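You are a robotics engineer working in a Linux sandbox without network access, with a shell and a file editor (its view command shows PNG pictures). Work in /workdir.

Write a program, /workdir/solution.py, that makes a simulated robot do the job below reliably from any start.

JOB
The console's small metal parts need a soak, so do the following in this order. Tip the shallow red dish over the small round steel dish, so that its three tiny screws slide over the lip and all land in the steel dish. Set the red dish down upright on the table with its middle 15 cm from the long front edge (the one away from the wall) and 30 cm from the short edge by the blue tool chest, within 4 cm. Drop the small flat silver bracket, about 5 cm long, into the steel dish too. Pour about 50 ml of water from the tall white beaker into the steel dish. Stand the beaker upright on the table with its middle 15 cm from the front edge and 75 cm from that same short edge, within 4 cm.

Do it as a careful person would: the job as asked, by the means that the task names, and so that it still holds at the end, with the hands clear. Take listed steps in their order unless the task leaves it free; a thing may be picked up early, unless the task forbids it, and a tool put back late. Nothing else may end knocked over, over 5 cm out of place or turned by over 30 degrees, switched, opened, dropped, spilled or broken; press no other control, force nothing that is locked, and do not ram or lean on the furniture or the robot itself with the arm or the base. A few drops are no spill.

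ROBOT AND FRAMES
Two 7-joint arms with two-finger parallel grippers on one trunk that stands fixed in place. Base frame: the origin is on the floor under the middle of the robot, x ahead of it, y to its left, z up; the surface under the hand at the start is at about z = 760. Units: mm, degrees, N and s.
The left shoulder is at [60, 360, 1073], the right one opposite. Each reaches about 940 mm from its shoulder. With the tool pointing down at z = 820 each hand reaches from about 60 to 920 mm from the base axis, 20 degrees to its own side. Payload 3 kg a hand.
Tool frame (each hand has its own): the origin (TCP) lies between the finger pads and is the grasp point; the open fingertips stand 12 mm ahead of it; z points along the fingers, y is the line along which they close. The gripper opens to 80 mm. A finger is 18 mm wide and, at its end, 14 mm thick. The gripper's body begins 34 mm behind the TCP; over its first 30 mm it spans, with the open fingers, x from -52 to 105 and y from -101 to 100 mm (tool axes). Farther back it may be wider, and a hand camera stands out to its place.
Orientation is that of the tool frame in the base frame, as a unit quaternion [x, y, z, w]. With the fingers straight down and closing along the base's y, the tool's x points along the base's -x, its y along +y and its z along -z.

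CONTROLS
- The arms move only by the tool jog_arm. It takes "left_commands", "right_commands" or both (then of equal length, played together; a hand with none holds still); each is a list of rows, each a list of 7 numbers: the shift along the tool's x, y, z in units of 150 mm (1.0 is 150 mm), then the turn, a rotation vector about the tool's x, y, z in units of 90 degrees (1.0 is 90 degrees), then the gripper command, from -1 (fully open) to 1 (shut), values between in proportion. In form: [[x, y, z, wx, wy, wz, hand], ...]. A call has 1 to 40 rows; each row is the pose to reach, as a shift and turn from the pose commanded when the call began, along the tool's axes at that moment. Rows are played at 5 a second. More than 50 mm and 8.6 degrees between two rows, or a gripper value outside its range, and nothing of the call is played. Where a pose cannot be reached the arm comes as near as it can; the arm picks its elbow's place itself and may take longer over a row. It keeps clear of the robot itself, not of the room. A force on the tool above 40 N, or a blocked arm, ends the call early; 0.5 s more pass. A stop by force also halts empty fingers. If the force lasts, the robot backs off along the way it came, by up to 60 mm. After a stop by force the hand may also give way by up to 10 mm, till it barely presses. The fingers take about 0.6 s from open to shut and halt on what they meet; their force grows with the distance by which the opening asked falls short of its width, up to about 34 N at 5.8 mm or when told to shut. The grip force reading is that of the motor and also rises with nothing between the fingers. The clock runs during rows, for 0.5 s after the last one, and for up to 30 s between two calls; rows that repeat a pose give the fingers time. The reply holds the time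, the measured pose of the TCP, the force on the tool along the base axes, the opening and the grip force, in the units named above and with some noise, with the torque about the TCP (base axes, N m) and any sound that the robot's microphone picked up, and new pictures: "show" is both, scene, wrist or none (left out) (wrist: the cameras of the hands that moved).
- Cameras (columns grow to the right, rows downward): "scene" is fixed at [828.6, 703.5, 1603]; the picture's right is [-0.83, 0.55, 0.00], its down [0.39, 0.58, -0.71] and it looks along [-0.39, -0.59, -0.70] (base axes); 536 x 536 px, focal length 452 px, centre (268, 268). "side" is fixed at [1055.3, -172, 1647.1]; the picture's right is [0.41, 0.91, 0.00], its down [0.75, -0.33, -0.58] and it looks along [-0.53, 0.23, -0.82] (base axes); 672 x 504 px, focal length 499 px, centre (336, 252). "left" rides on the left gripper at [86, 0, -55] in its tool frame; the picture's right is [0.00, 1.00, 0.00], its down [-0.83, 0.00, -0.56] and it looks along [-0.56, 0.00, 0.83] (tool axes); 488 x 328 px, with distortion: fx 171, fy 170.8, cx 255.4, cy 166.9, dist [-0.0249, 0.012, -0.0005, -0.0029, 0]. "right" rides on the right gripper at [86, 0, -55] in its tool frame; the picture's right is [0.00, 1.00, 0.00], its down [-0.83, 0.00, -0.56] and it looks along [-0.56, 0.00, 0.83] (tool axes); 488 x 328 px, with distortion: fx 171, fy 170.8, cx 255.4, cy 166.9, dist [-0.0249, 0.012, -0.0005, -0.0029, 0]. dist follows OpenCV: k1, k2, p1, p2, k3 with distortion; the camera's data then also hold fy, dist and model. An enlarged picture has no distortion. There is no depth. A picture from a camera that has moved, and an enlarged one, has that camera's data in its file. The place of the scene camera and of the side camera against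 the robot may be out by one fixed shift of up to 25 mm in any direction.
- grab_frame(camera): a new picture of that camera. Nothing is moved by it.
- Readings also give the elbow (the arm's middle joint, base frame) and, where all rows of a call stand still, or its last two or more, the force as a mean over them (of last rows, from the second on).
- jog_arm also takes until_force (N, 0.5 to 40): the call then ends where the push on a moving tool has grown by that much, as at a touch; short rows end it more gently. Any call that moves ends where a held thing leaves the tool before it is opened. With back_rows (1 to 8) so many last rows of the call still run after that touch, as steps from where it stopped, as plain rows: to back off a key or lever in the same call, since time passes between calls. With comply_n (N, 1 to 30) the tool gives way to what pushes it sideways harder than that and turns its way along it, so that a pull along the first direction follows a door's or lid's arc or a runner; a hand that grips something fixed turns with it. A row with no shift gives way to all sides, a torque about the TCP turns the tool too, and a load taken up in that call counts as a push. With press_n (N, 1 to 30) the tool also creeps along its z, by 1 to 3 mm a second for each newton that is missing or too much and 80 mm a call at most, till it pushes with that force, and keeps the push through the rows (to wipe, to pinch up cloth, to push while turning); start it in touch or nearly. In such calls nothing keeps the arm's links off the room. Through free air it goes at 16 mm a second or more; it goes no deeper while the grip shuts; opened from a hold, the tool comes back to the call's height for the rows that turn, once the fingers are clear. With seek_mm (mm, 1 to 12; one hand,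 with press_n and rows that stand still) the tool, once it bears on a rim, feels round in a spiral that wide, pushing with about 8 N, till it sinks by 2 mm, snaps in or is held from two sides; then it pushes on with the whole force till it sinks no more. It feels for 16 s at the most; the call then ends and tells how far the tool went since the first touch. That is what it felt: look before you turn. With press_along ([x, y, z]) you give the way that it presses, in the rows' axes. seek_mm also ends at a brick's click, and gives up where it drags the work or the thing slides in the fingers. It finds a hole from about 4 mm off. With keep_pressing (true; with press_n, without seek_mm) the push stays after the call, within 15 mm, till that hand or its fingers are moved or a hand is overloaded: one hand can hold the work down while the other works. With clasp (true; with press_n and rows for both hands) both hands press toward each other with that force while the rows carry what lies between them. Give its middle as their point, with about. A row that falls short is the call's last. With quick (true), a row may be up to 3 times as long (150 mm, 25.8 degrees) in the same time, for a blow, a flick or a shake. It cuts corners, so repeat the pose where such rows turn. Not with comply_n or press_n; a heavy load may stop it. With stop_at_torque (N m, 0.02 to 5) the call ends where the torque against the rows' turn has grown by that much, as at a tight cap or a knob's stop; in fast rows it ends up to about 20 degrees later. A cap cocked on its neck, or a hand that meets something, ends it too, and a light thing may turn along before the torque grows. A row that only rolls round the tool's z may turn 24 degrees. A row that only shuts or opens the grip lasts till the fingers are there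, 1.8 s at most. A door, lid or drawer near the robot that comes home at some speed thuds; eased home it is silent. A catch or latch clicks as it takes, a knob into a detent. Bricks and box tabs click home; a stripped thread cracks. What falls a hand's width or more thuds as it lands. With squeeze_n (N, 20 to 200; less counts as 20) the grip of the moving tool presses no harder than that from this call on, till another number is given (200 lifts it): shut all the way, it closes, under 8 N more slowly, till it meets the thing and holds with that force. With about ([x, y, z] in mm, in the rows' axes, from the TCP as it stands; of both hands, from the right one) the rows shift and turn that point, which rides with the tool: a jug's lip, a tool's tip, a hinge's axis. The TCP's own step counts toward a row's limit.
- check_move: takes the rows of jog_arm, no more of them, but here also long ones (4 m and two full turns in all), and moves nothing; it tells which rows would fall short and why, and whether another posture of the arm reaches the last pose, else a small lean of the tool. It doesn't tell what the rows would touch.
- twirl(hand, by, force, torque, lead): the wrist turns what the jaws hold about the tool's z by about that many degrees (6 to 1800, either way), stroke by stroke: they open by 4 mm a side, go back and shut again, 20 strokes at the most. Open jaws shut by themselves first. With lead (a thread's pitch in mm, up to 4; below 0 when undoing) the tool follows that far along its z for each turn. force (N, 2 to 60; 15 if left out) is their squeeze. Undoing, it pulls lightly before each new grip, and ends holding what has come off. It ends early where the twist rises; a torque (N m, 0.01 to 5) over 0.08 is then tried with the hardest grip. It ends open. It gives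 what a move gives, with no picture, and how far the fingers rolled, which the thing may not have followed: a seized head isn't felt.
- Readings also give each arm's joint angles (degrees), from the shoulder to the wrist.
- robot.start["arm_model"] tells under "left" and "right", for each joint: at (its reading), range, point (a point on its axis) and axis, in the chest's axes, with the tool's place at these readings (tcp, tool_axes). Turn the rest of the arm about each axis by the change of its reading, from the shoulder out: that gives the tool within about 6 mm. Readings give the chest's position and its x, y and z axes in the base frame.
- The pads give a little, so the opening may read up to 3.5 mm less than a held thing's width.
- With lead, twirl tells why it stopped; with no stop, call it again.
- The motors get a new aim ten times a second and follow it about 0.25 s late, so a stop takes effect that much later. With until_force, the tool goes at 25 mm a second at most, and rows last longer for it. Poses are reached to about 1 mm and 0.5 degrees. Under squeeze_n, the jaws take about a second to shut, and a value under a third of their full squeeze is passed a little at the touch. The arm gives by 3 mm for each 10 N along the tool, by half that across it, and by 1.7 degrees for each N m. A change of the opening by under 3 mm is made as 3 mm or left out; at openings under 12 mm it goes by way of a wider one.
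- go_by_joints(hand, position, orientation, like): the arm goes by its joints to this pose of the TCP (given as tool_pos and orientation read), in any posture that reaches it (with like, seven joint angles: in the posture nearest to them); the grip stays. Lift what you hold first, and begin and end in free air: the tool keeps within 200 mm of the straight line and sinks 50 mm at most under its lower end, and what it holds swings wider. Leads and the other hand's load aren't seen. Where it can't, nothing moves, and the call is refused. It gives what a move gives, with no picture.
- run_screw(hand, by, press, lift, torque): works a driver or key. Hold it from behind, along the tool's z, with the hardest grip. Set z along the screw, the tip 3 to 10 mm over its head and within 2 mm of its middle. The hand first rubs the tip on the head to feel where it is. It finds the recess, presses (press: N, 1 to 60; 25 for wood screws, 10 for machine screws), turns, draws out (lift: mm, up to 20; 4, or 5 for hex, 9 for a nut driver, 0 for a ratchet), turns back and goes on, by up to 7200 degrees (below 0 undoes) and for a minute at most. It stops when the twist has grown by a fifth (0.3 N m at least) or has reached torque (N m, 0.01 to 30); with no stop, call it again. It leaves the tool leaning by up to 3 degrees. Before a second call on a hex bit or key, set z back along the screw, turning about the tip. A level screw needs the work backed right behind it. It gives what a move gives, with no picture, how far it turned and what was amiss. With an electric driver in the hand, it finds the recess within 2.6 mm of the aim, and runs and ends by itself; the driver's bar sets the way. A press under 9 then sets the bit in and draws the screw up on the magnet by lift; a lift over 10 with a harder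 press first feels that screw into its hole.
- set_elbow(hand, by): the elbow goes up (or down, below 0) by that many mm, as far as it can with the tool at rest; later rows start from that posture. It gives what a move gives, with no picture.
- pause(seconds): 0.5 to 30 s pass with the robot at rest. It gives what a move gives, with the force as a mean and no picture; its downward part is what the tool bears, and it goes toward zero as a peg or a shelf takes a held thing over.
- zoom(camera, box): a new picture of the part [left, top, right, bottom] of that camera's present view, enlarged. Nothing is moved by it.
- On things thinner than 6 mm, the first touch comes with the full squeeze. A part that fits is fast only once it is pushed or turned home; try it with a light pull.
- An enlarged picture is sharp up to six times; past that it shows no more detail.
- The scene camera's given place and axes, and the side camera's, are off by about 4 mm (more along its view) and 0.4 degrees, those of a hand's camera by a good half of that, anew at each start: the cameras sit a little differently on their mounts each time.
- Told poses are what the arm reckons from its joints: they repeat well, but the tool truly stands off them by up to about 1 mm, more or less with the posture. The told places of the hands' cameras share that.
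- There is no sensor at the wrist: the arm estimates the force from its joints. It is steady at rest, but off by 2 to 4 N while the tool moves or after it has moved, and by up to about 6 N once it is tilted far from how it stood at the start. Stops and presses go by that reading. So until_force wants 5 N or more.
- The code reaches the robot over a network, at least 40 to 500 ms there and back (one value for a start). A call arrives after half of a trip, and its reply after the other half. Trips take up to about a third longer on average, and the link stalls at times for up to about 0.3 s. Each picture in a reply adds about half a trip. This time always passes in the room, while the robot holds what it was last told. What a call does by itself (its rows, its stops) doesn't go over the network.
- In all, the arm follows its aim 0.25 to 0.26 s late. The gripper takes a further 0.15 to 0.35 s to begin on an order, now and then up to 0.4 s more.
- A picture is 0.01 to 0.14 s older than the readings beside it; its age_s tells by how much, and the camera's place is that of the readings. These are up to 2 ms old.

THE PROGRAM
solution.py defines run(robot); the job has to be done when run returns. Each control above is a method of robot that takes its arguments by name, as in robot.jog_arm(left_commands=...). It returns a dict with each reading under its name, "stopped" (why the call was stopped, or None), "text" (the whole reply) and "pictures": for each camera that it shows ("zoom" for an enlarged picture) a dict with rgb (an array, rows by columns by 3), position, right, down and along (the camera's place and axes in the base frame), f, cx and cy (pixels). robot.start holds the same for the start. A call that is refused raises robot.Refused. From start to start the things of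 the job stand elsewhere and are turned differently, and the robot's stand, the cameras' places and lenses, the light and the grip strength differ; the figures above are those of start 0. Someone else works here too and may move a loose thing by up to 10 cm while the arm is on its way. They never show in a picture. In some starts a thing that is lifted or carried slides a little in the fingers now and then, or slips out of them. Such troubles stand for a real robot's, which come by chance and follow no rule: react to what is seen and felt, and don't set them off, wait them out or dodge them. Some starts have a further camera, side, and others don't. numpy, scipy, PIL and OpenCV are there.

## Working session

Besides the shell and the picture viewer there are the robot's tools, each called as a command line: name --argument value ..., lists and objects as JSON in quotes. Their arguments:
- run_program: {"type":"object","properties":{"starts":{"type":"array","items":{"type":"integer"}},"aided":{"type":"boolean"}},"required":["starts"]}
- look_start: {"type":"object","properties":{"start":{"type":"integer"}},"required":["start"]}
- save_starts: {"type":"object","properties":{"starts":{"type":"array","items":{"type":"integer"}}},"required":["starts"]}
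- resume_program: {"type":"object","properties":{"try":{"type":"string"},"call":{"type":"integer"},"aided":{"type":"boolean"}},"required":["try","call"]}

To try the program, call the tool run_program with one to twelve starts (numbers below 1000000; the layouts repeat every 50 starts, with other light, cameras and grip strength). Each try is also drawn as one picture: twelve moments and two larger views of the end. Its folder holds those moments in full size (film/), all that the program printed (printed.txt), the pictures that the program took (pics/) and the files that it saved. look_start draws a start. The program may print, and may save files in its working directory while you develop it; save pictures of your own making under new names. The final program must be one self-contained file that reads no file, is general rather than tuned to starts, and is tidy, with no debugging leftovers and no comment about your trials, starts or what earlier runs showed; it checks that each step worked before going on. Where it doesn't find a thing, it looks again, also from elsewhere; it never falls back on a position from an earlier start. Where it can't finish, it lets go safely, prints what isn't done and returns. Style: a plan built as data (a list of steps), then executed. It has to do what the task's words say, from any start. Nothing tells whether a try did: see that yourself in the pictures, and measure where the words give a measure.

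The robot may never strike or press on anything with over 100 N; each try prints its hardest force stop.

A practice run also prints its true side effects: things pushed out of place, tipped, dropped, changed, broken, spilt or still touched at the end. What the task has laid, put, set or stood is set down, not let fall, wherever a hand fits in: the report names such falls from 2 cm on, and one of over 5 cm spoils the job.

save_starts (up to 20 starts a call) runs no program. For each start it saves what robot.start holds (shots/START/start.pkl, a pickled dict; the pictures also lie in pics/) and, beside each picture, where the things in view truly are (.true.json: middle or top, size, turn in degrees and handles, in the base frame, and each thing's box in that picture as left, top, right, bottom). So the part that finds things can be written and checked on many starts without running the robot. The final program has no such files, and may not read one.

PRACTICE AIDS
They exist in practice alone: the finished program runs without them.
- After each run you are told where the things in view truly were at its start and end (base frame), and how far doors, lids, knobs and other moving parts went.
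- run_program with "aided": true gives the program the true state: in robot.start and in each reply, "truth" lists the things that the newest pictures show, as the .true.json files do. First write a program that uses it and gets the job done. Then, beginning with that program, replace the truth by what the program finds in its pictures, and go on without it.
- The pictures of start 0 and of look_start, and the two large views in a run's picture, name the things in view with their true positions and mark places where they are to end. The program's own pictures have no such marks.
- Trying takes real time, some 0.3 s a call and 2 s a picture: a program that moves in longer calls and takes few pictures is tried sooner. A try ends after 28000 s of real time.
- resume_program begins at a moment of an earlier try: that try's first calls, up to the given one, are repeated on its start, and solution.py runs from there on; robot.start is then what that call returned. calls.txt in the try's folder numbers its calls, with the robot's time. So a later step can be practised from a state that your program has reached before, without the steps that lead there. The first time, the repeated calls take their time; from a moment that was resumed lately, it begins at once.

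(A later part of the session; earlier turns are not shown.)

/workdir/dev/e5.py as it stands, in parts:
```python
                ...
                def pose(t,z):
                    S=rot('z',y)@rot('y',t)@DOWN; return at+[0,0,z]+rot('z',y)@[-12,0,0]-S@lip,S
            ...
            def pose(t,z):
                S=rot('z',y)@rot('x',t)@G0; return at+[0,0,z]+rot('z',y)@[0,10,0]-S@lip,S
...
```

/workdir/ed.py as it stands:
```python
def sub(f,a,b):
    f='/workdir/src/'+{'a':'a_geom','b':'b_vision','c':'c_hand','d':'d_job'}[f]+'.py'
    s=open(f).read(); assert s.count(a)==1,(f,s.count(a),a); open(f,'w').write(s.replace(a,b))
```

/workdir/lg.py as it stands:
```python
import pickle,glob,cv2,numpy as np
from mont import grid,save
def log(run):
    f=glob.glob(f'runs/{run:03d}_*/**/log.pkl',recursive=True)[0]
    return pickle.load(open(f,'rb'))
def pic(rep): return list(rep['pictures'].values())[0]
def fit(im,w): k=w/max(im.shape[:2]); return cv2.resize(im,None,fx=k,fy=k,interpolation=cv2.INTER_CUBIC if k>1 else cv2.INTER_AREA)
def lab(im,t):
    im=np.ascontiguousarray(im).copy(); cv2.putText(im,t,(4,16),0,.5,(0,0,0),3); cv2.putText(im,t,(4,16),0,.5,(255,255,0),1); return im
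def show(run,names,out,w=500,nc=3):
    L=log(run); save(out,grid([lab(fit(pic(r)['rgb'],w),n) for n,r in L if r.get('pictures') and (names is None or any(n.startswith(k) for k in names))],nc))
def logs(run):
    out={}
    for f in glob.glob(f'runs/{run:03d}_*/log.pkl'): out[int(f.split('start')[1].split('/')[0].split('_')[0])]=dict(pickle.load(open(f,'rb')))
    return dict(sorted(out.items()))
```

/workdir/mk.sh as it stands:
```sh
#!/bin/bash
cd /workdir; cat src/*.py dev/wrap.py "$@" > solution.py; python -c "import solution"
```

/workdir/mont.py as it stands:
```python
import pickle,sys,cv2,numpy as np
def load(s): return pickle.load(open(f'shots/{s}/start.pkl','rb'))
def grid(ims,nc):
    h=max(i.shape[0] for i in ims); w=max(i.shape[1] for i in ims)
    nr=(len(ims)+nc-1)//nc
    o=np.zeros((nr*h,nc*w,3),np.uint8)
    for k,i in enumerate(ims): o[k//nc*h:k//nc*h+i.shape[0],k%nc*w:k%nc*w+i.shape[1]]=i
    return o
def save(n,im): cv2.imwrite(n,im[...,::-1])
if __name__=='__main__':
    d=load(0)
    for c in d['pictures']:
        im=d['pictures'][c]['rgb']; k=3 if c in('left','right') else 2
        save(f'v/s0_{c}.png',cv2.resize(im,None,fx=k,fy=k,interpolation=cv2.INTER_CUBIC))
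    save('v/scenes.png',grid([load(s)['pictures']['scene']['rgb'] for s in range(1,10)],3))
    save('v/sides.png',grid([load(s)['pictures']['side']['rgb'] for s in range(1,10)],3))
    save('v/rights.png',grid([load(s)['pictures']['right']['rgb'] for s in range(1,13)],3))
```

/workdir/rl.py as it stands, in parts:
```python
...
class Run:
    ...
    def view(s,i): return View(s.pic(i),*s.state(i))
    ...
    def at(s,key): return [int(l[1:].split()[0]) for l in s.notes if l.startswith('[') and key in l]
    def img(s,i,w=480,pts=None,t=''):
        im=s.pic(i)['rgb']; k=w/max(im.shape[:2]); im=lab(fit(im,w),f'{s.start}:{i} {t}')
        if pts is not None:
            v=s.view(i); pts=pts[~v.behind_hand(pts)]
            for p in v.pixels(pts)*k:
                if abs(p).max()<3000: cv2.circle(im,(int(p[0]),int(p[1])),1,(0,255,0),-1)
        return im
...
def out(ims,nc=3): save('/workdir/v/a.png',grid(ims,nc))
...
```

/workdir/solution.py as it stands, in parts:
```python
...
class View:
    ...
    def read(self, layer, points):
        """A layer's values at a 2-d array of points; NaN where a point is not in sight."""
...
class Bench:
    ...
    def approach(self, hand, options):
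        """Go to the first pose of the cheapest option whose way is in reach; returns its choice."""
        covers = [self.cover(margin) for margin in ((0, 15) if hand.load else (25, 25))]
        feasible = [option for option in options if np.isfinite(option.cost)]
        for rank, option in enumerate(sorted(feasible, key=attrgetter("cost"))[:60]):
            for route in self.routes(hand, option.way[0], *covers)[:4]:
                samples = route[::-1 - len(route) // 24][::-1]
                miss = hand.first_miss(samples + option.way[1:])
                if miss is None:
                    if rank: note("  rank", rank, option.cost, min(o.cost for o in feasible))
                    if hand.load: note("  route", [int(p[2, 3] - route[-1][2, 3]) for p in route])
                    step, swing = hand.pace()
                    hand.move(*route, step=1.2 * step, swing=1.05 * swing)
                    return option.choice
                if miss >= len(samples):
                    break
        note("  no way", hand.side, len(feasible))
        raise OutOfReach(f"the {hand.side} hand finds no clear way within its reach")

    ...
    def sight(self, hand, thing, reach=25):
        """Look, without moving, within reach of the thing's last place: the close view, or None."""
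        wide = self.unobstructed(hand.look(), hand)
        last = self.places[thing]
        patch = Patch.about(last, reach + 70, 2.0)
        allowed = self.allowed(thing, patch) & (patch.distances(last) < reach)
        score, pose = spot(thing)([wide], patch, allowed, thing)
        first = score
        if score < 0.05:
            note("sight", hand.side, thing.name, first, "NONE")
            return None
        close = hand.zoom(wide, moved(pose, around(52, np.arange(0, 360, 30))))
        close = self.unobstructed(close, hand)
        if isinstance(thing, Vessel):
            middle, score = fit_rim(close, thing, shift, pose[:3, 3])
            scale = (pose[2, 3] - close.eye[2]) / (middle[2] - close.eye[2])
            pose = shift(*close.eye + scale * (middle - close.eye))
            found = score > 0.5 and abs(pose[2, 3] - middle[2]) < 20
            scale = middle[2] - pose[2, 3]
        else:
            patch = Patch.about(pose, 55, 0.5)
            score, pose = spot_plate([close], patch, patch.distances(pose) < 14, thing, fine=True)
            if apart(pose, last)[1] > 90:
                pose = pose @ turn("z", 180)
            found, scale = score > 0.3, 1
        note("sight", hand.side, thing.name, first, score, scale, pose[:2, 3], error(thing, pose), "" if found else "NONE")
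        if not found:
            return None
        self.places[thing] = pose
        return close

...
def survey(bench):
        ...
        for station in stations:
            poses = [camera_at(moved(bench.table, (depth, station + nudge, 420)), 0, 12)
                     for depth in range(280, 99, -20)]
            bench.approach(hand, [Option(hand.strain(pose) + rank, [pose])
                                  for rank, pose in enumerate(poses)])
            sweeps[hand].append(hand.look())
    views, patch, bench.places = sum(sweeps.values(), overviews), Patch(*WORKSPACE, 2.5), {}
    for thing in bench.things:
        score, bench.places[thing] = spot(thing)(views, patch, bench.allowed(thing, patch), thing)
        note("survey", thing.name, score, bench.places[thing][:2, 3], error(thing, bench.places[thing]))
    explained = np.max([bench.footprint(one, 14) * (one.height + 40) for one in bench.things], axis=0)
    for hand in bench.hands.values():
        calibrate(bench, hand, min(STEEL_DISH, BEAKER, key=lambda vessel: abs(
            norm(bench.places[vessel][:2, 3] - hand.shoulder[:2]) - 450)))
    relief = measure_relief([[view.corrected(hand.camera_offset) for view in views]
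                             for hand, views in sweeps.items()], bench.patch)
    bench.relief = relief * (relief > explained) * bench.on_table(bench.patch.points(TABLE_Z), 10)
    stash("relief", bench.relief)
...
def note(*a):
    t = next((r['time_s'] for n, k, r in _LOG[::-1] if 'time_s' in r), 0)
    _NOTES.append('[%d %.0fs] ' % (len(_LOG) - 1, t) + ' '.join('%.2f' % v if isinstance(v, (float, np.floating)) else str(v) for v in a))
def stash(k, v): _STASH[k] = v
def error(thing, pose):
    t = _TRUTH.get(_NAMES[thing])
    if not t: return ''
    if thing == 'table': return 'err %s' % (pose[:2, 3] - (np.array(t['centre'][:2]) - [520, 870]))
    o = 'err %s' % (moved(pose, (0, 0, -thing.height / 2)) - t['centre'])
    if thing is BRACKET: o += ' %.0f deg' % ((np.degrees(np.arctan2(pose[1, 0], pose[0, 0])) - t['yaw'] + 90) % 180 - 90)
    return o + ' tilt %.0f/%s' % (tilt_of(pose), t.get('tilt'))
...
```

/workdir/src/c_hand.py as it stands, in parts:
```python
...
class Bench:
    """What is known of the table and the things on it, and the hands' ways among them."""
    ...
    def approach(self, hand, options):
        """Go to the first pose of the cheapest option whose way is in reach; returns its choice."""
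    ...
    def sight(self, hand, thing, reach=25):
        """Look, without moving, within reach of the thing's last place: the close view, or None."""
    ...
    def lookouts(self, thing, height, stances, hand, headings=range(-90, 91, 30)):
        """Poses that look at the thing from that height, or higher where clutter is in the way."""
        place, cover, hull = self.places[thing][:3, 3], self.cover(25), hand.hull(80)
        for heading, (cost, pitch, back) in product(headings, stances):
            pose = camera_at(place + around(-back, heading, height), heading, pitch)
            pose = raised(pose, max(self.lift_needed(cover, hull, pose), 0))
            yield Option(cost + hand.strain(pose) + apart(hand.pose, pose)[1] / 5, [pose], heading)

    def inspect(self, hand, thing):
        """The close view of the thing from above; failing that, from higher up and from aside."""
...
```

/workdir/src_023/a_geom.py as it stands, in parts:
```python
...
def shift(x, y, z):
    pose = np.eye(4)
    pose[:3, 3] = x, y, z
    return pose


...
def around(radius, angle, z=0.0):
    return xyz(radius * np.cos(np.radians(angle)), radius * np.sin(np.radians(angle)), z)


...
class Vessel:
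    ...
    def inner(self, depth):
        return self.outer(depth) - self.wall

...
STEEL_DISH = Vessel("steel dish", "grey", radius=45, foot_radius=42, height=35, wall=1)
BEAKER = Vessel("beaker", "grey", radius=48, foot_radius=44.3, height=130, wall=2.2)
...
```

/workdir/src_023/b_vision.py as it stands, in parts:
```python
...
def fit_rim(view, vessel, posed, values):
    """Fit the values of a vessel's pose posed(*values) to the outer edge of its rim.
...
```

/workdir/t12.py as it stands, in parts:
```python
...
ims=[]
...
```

```bash
cd /workdir; cat > dev/x2.py <<'E'
def _run(robot):
    b=Bench(robot); b.relief[:]=0; h=b.hands['right']; b.table=shift(100,-800,760)
    b.places[STEEL_DISH]=shift(402,22,795); b.places[BEAKER]=shift(419,184,890)
    b.inspect(h,STEEL_DISH)
    for hd in (60,0):
        b.approach(h,b.lookouts(STEEL_DISH,110,((0,0,110),),h,[hd]))
        b.sight(h,STEEL_DISH)
E
./mk.sh dev/x2.py; tail -1 runs/025_start6/calls.txt
```

```text
231 302.7 s jog_arm
```

resume_program --try "025_start6" --call 231

```text
start 6: the program ran to its end; ended at 316 s after 12 calls; force stops 0; side effects: none; picture: runs/026_start6/film.png
truly, at the start (base frame, mm): screw dish middle [740.0, -140.0, 770.0], turned -90.0 degrees; steel rinse dish middle [402.0, 22.0, 778.0], turned -73.0 degrees; work table middle [780.0, 300.0, 383.0], turned -90.0 degrees; drive bracket middle [660.0, -1.0, 765.0], turned 3.0 degrees; water beaker middle [477.0, 453.0, 825.0], turned 105.0 degrees; alcohol bottle cap middle [574.0, 222.0, 924.0], turned -89.0 degrees; soldering station power key middle [690.0, -222.0, 846.0], slid to -0.0 (shut 0.0, open 2.0); temperature dial middle [732.0, -274.0, 853.0], turned to -120.0 degrees (shut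 -120.0, open 120.0); flux bottle nozzle cap middle [580.0, 284.0, 857.0], turned -90.0 degrees; soldering station middle [720.0, -250.0, 802.0], turned -90.0 degrees; soldering iron lead middle [580.0, -256.0, 769.0]; practice board middle [655.0, -95.0, 770.0], turned -90.0 degrees; isopropyl alcohol bottle middle [574.0, 222.0, 844.0], turned -89.0 degrees; soldering iron middle [707.0, -365.0, 800.0], turned 0.0 degrees; flux bottle middle [580.0, 284.0, 803.0], turned -90.0 degrees; yellow jumper wire middle [768.0, 327.0, 835.0]
truly, at the end (base frame, mm): screw dish middle [420.0, -269.0, 770.0], turned -63.0 degrees; steel rinse dish middle [402.0, 22.0, 778.0], turned -73.0 degrees; work table middle [780.0, 300.0, 383.0], turned -90.0 degrees; drive bracket middle [404.0, 26.0, 769.0], turned 44.0 degrees; water beaker middle [419.0, 184.0, 825.0], turned 89.0 degrees; isopropyl alcohol bottle middle [574.0, 222.0, 844.0], turned -89.0 degrees; alcohol bottle cap middle [574.0, 222.0, 924.0], turned -89.0 degrees; console front cover middle [630.0, 201.0, 785.0], turned -90.0 degrees; practice board middle [655.0, -95.0, 770.0], turned -90.0 degrees; flux bottle nozzle cap middle [580.0, 284.0, 857.0], turned -90.0 degrees; flux bottle middle [580.0, 284.0, 803.0], turned -90.0 degrees; soldering iron lead middle [580.0, -256.0, 769.0]; cooling fan rotor middle [725.0, 163.0, 813.0], turned to -0.0 degrees (shut 0.0, open 360.0); soldering station power key middle [690.0, -222.0, 846.0], slid to -0.0 (shut 0.0, open 2.0); near box latch middle [674.0, 441.0, 778.0], turned to -0.0 degrees (shut 0.0, open 90.0); opened games console middle [774.0, 196.0, 794.0], turned -90.0 degrees
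truly, parts that move: soldering station power key slides from 0 (shut) to 2 (open) mm: -0 at the start, -0 to -0 on the way, -0 at the end; temperature dial turns from -120 (shut) to 120 (open) degrees: -120 at the start, -120 to -120 on the way, -120 at the end; brass wool slides from 0 (shut) to 12 (open) mm: -0 at the start, -0 to -0 on the way, -0 at the end; cooling fan rotor turns from 0 (shut) to 360 (open) degrees: -0 at the start, -0 to -0 on the way, -0 at the end; near box latch turns from 0 (shut) to 90 (open) degrees: -0 at the start, -0 to -0 on the way, -0 at the end; resistor box lid turns from 0 (shut) to 105 (open) degrees: -0 at the start, -0 to -0 on the way, -0 at the end; far box latch turns from 0 (shut) to 90 (open) degrees: -0 at the start, -0 to -0 on the way, -0 at the end; fume extractor key slides from 0 (shut) to 2 (open) mm: -0 at the start, -0 to -0 on the way, -0 at the end
```

```bash
cd /workdir; python - <<'E'
from rl import *
r=Run(26,6); ims=[]
for i in r.at('sight')[1:]:
    v=r.view(i); m,s=fit_rim(v,STEEL_DISH,shift,[402,22,795])
    away=v.eye-m; a=np.degrees(np.arctan2(-away[1],-away[0]))
    pts=np.vstack([m+around(STEEL_DISH.inner(35-z),a+np.array([-40,-38,0,38,40]),z-35) for z in (1,5,10,15,35)])
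    ims.append(r.img(i,700,pts))
out(ims,2)
E
```

```text
(no output)
```

View /workdir/v/a.png

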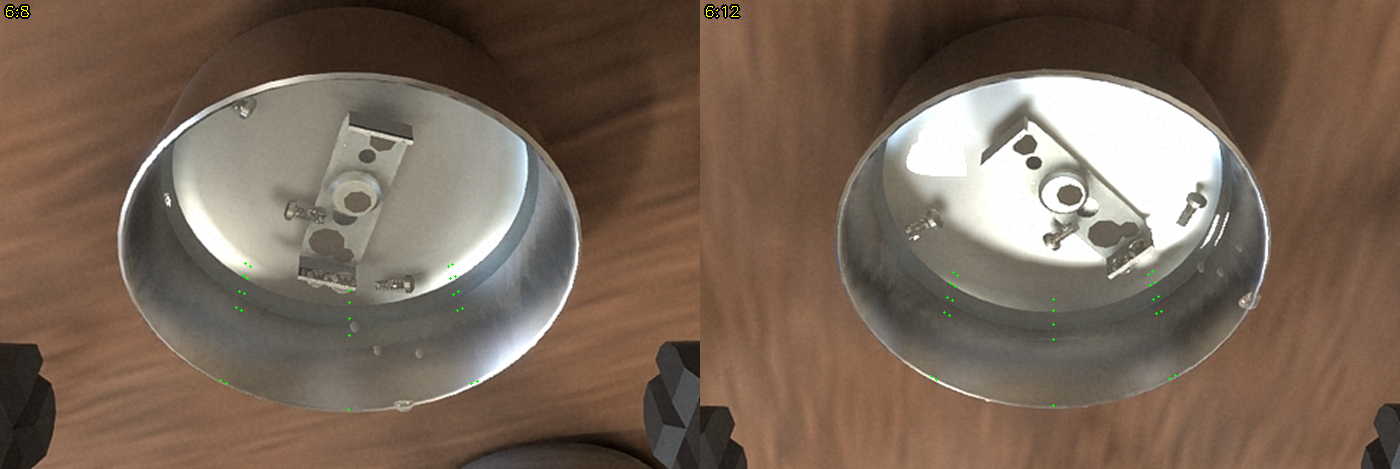

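```bash
cd /workdir; python - <<'E'
from ed import *
sub('c','''        first = score
        if score < 0.05:
            note("sight", hand.side, thing.name, first, "NONE")
''','''        if score < 0.05:
            note("sight", hand.side, thing.name, score, "NONE")
''')
sub('c','''            scale = middle[2] - pose[2, 3]
''','')
sub('c','found, scale = score > 0.3, 1','found = score > 0.3')
sub('c','''note("sight", hand.side, thing.name, first, score, scale, pose''','''note("sight", hand.side, thing.name, score, middle[2] - pose[2, 3] if isinstance(thing, Vessel) else "", pose''')
sub('c','''        for rank, option in enumerate(sorted(feasible, key=attrgetter("cost"))[:60]):''','''        for option in sorted(feasible, key=attrgetter("cost"))[:60]:''')
sub('c','''if rank: note("  rank", rank, option.cost, min(o.cost for o in feasible))''','''if any(o.cost < option.cost for o in feasible): note("  rank", sum(o.cost < option.cost for o in feasible), option.cost, min(o.cost for o in feasible))''')
sub('d','''        score, bench.places[thing] = spot''','''        _, bench.places[thing] = spot''')
sub('d','''note("survey", thing.name, score, ''','''note("survey", thing.name, ''')
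E
cat > fin.sh <<'E'
#!/bin/bash
# final build: src without the debug lines
cd /workdir; cat src/*.py | grep -Pv '^\s*(if .*: )?(note|stash)\(' | python -c "
import sys,re
print(re.sub(r'\n{4,}','\n\n\n',sys.stdin.read()).rstrip())" > solution.py; python -c "import solution"; grep -n "note(\|stash(\|error(" solution.py; wc solution.py; awk 'length>104' solution.py | head; python -m pyflakes solution.py 2>&1 | head
E
chmod +x fin.sh; ./fin.sh; ./mk.sh
```

```text
 1334  7209 60104 solution.py
python3.13: No module named pyflakes
```

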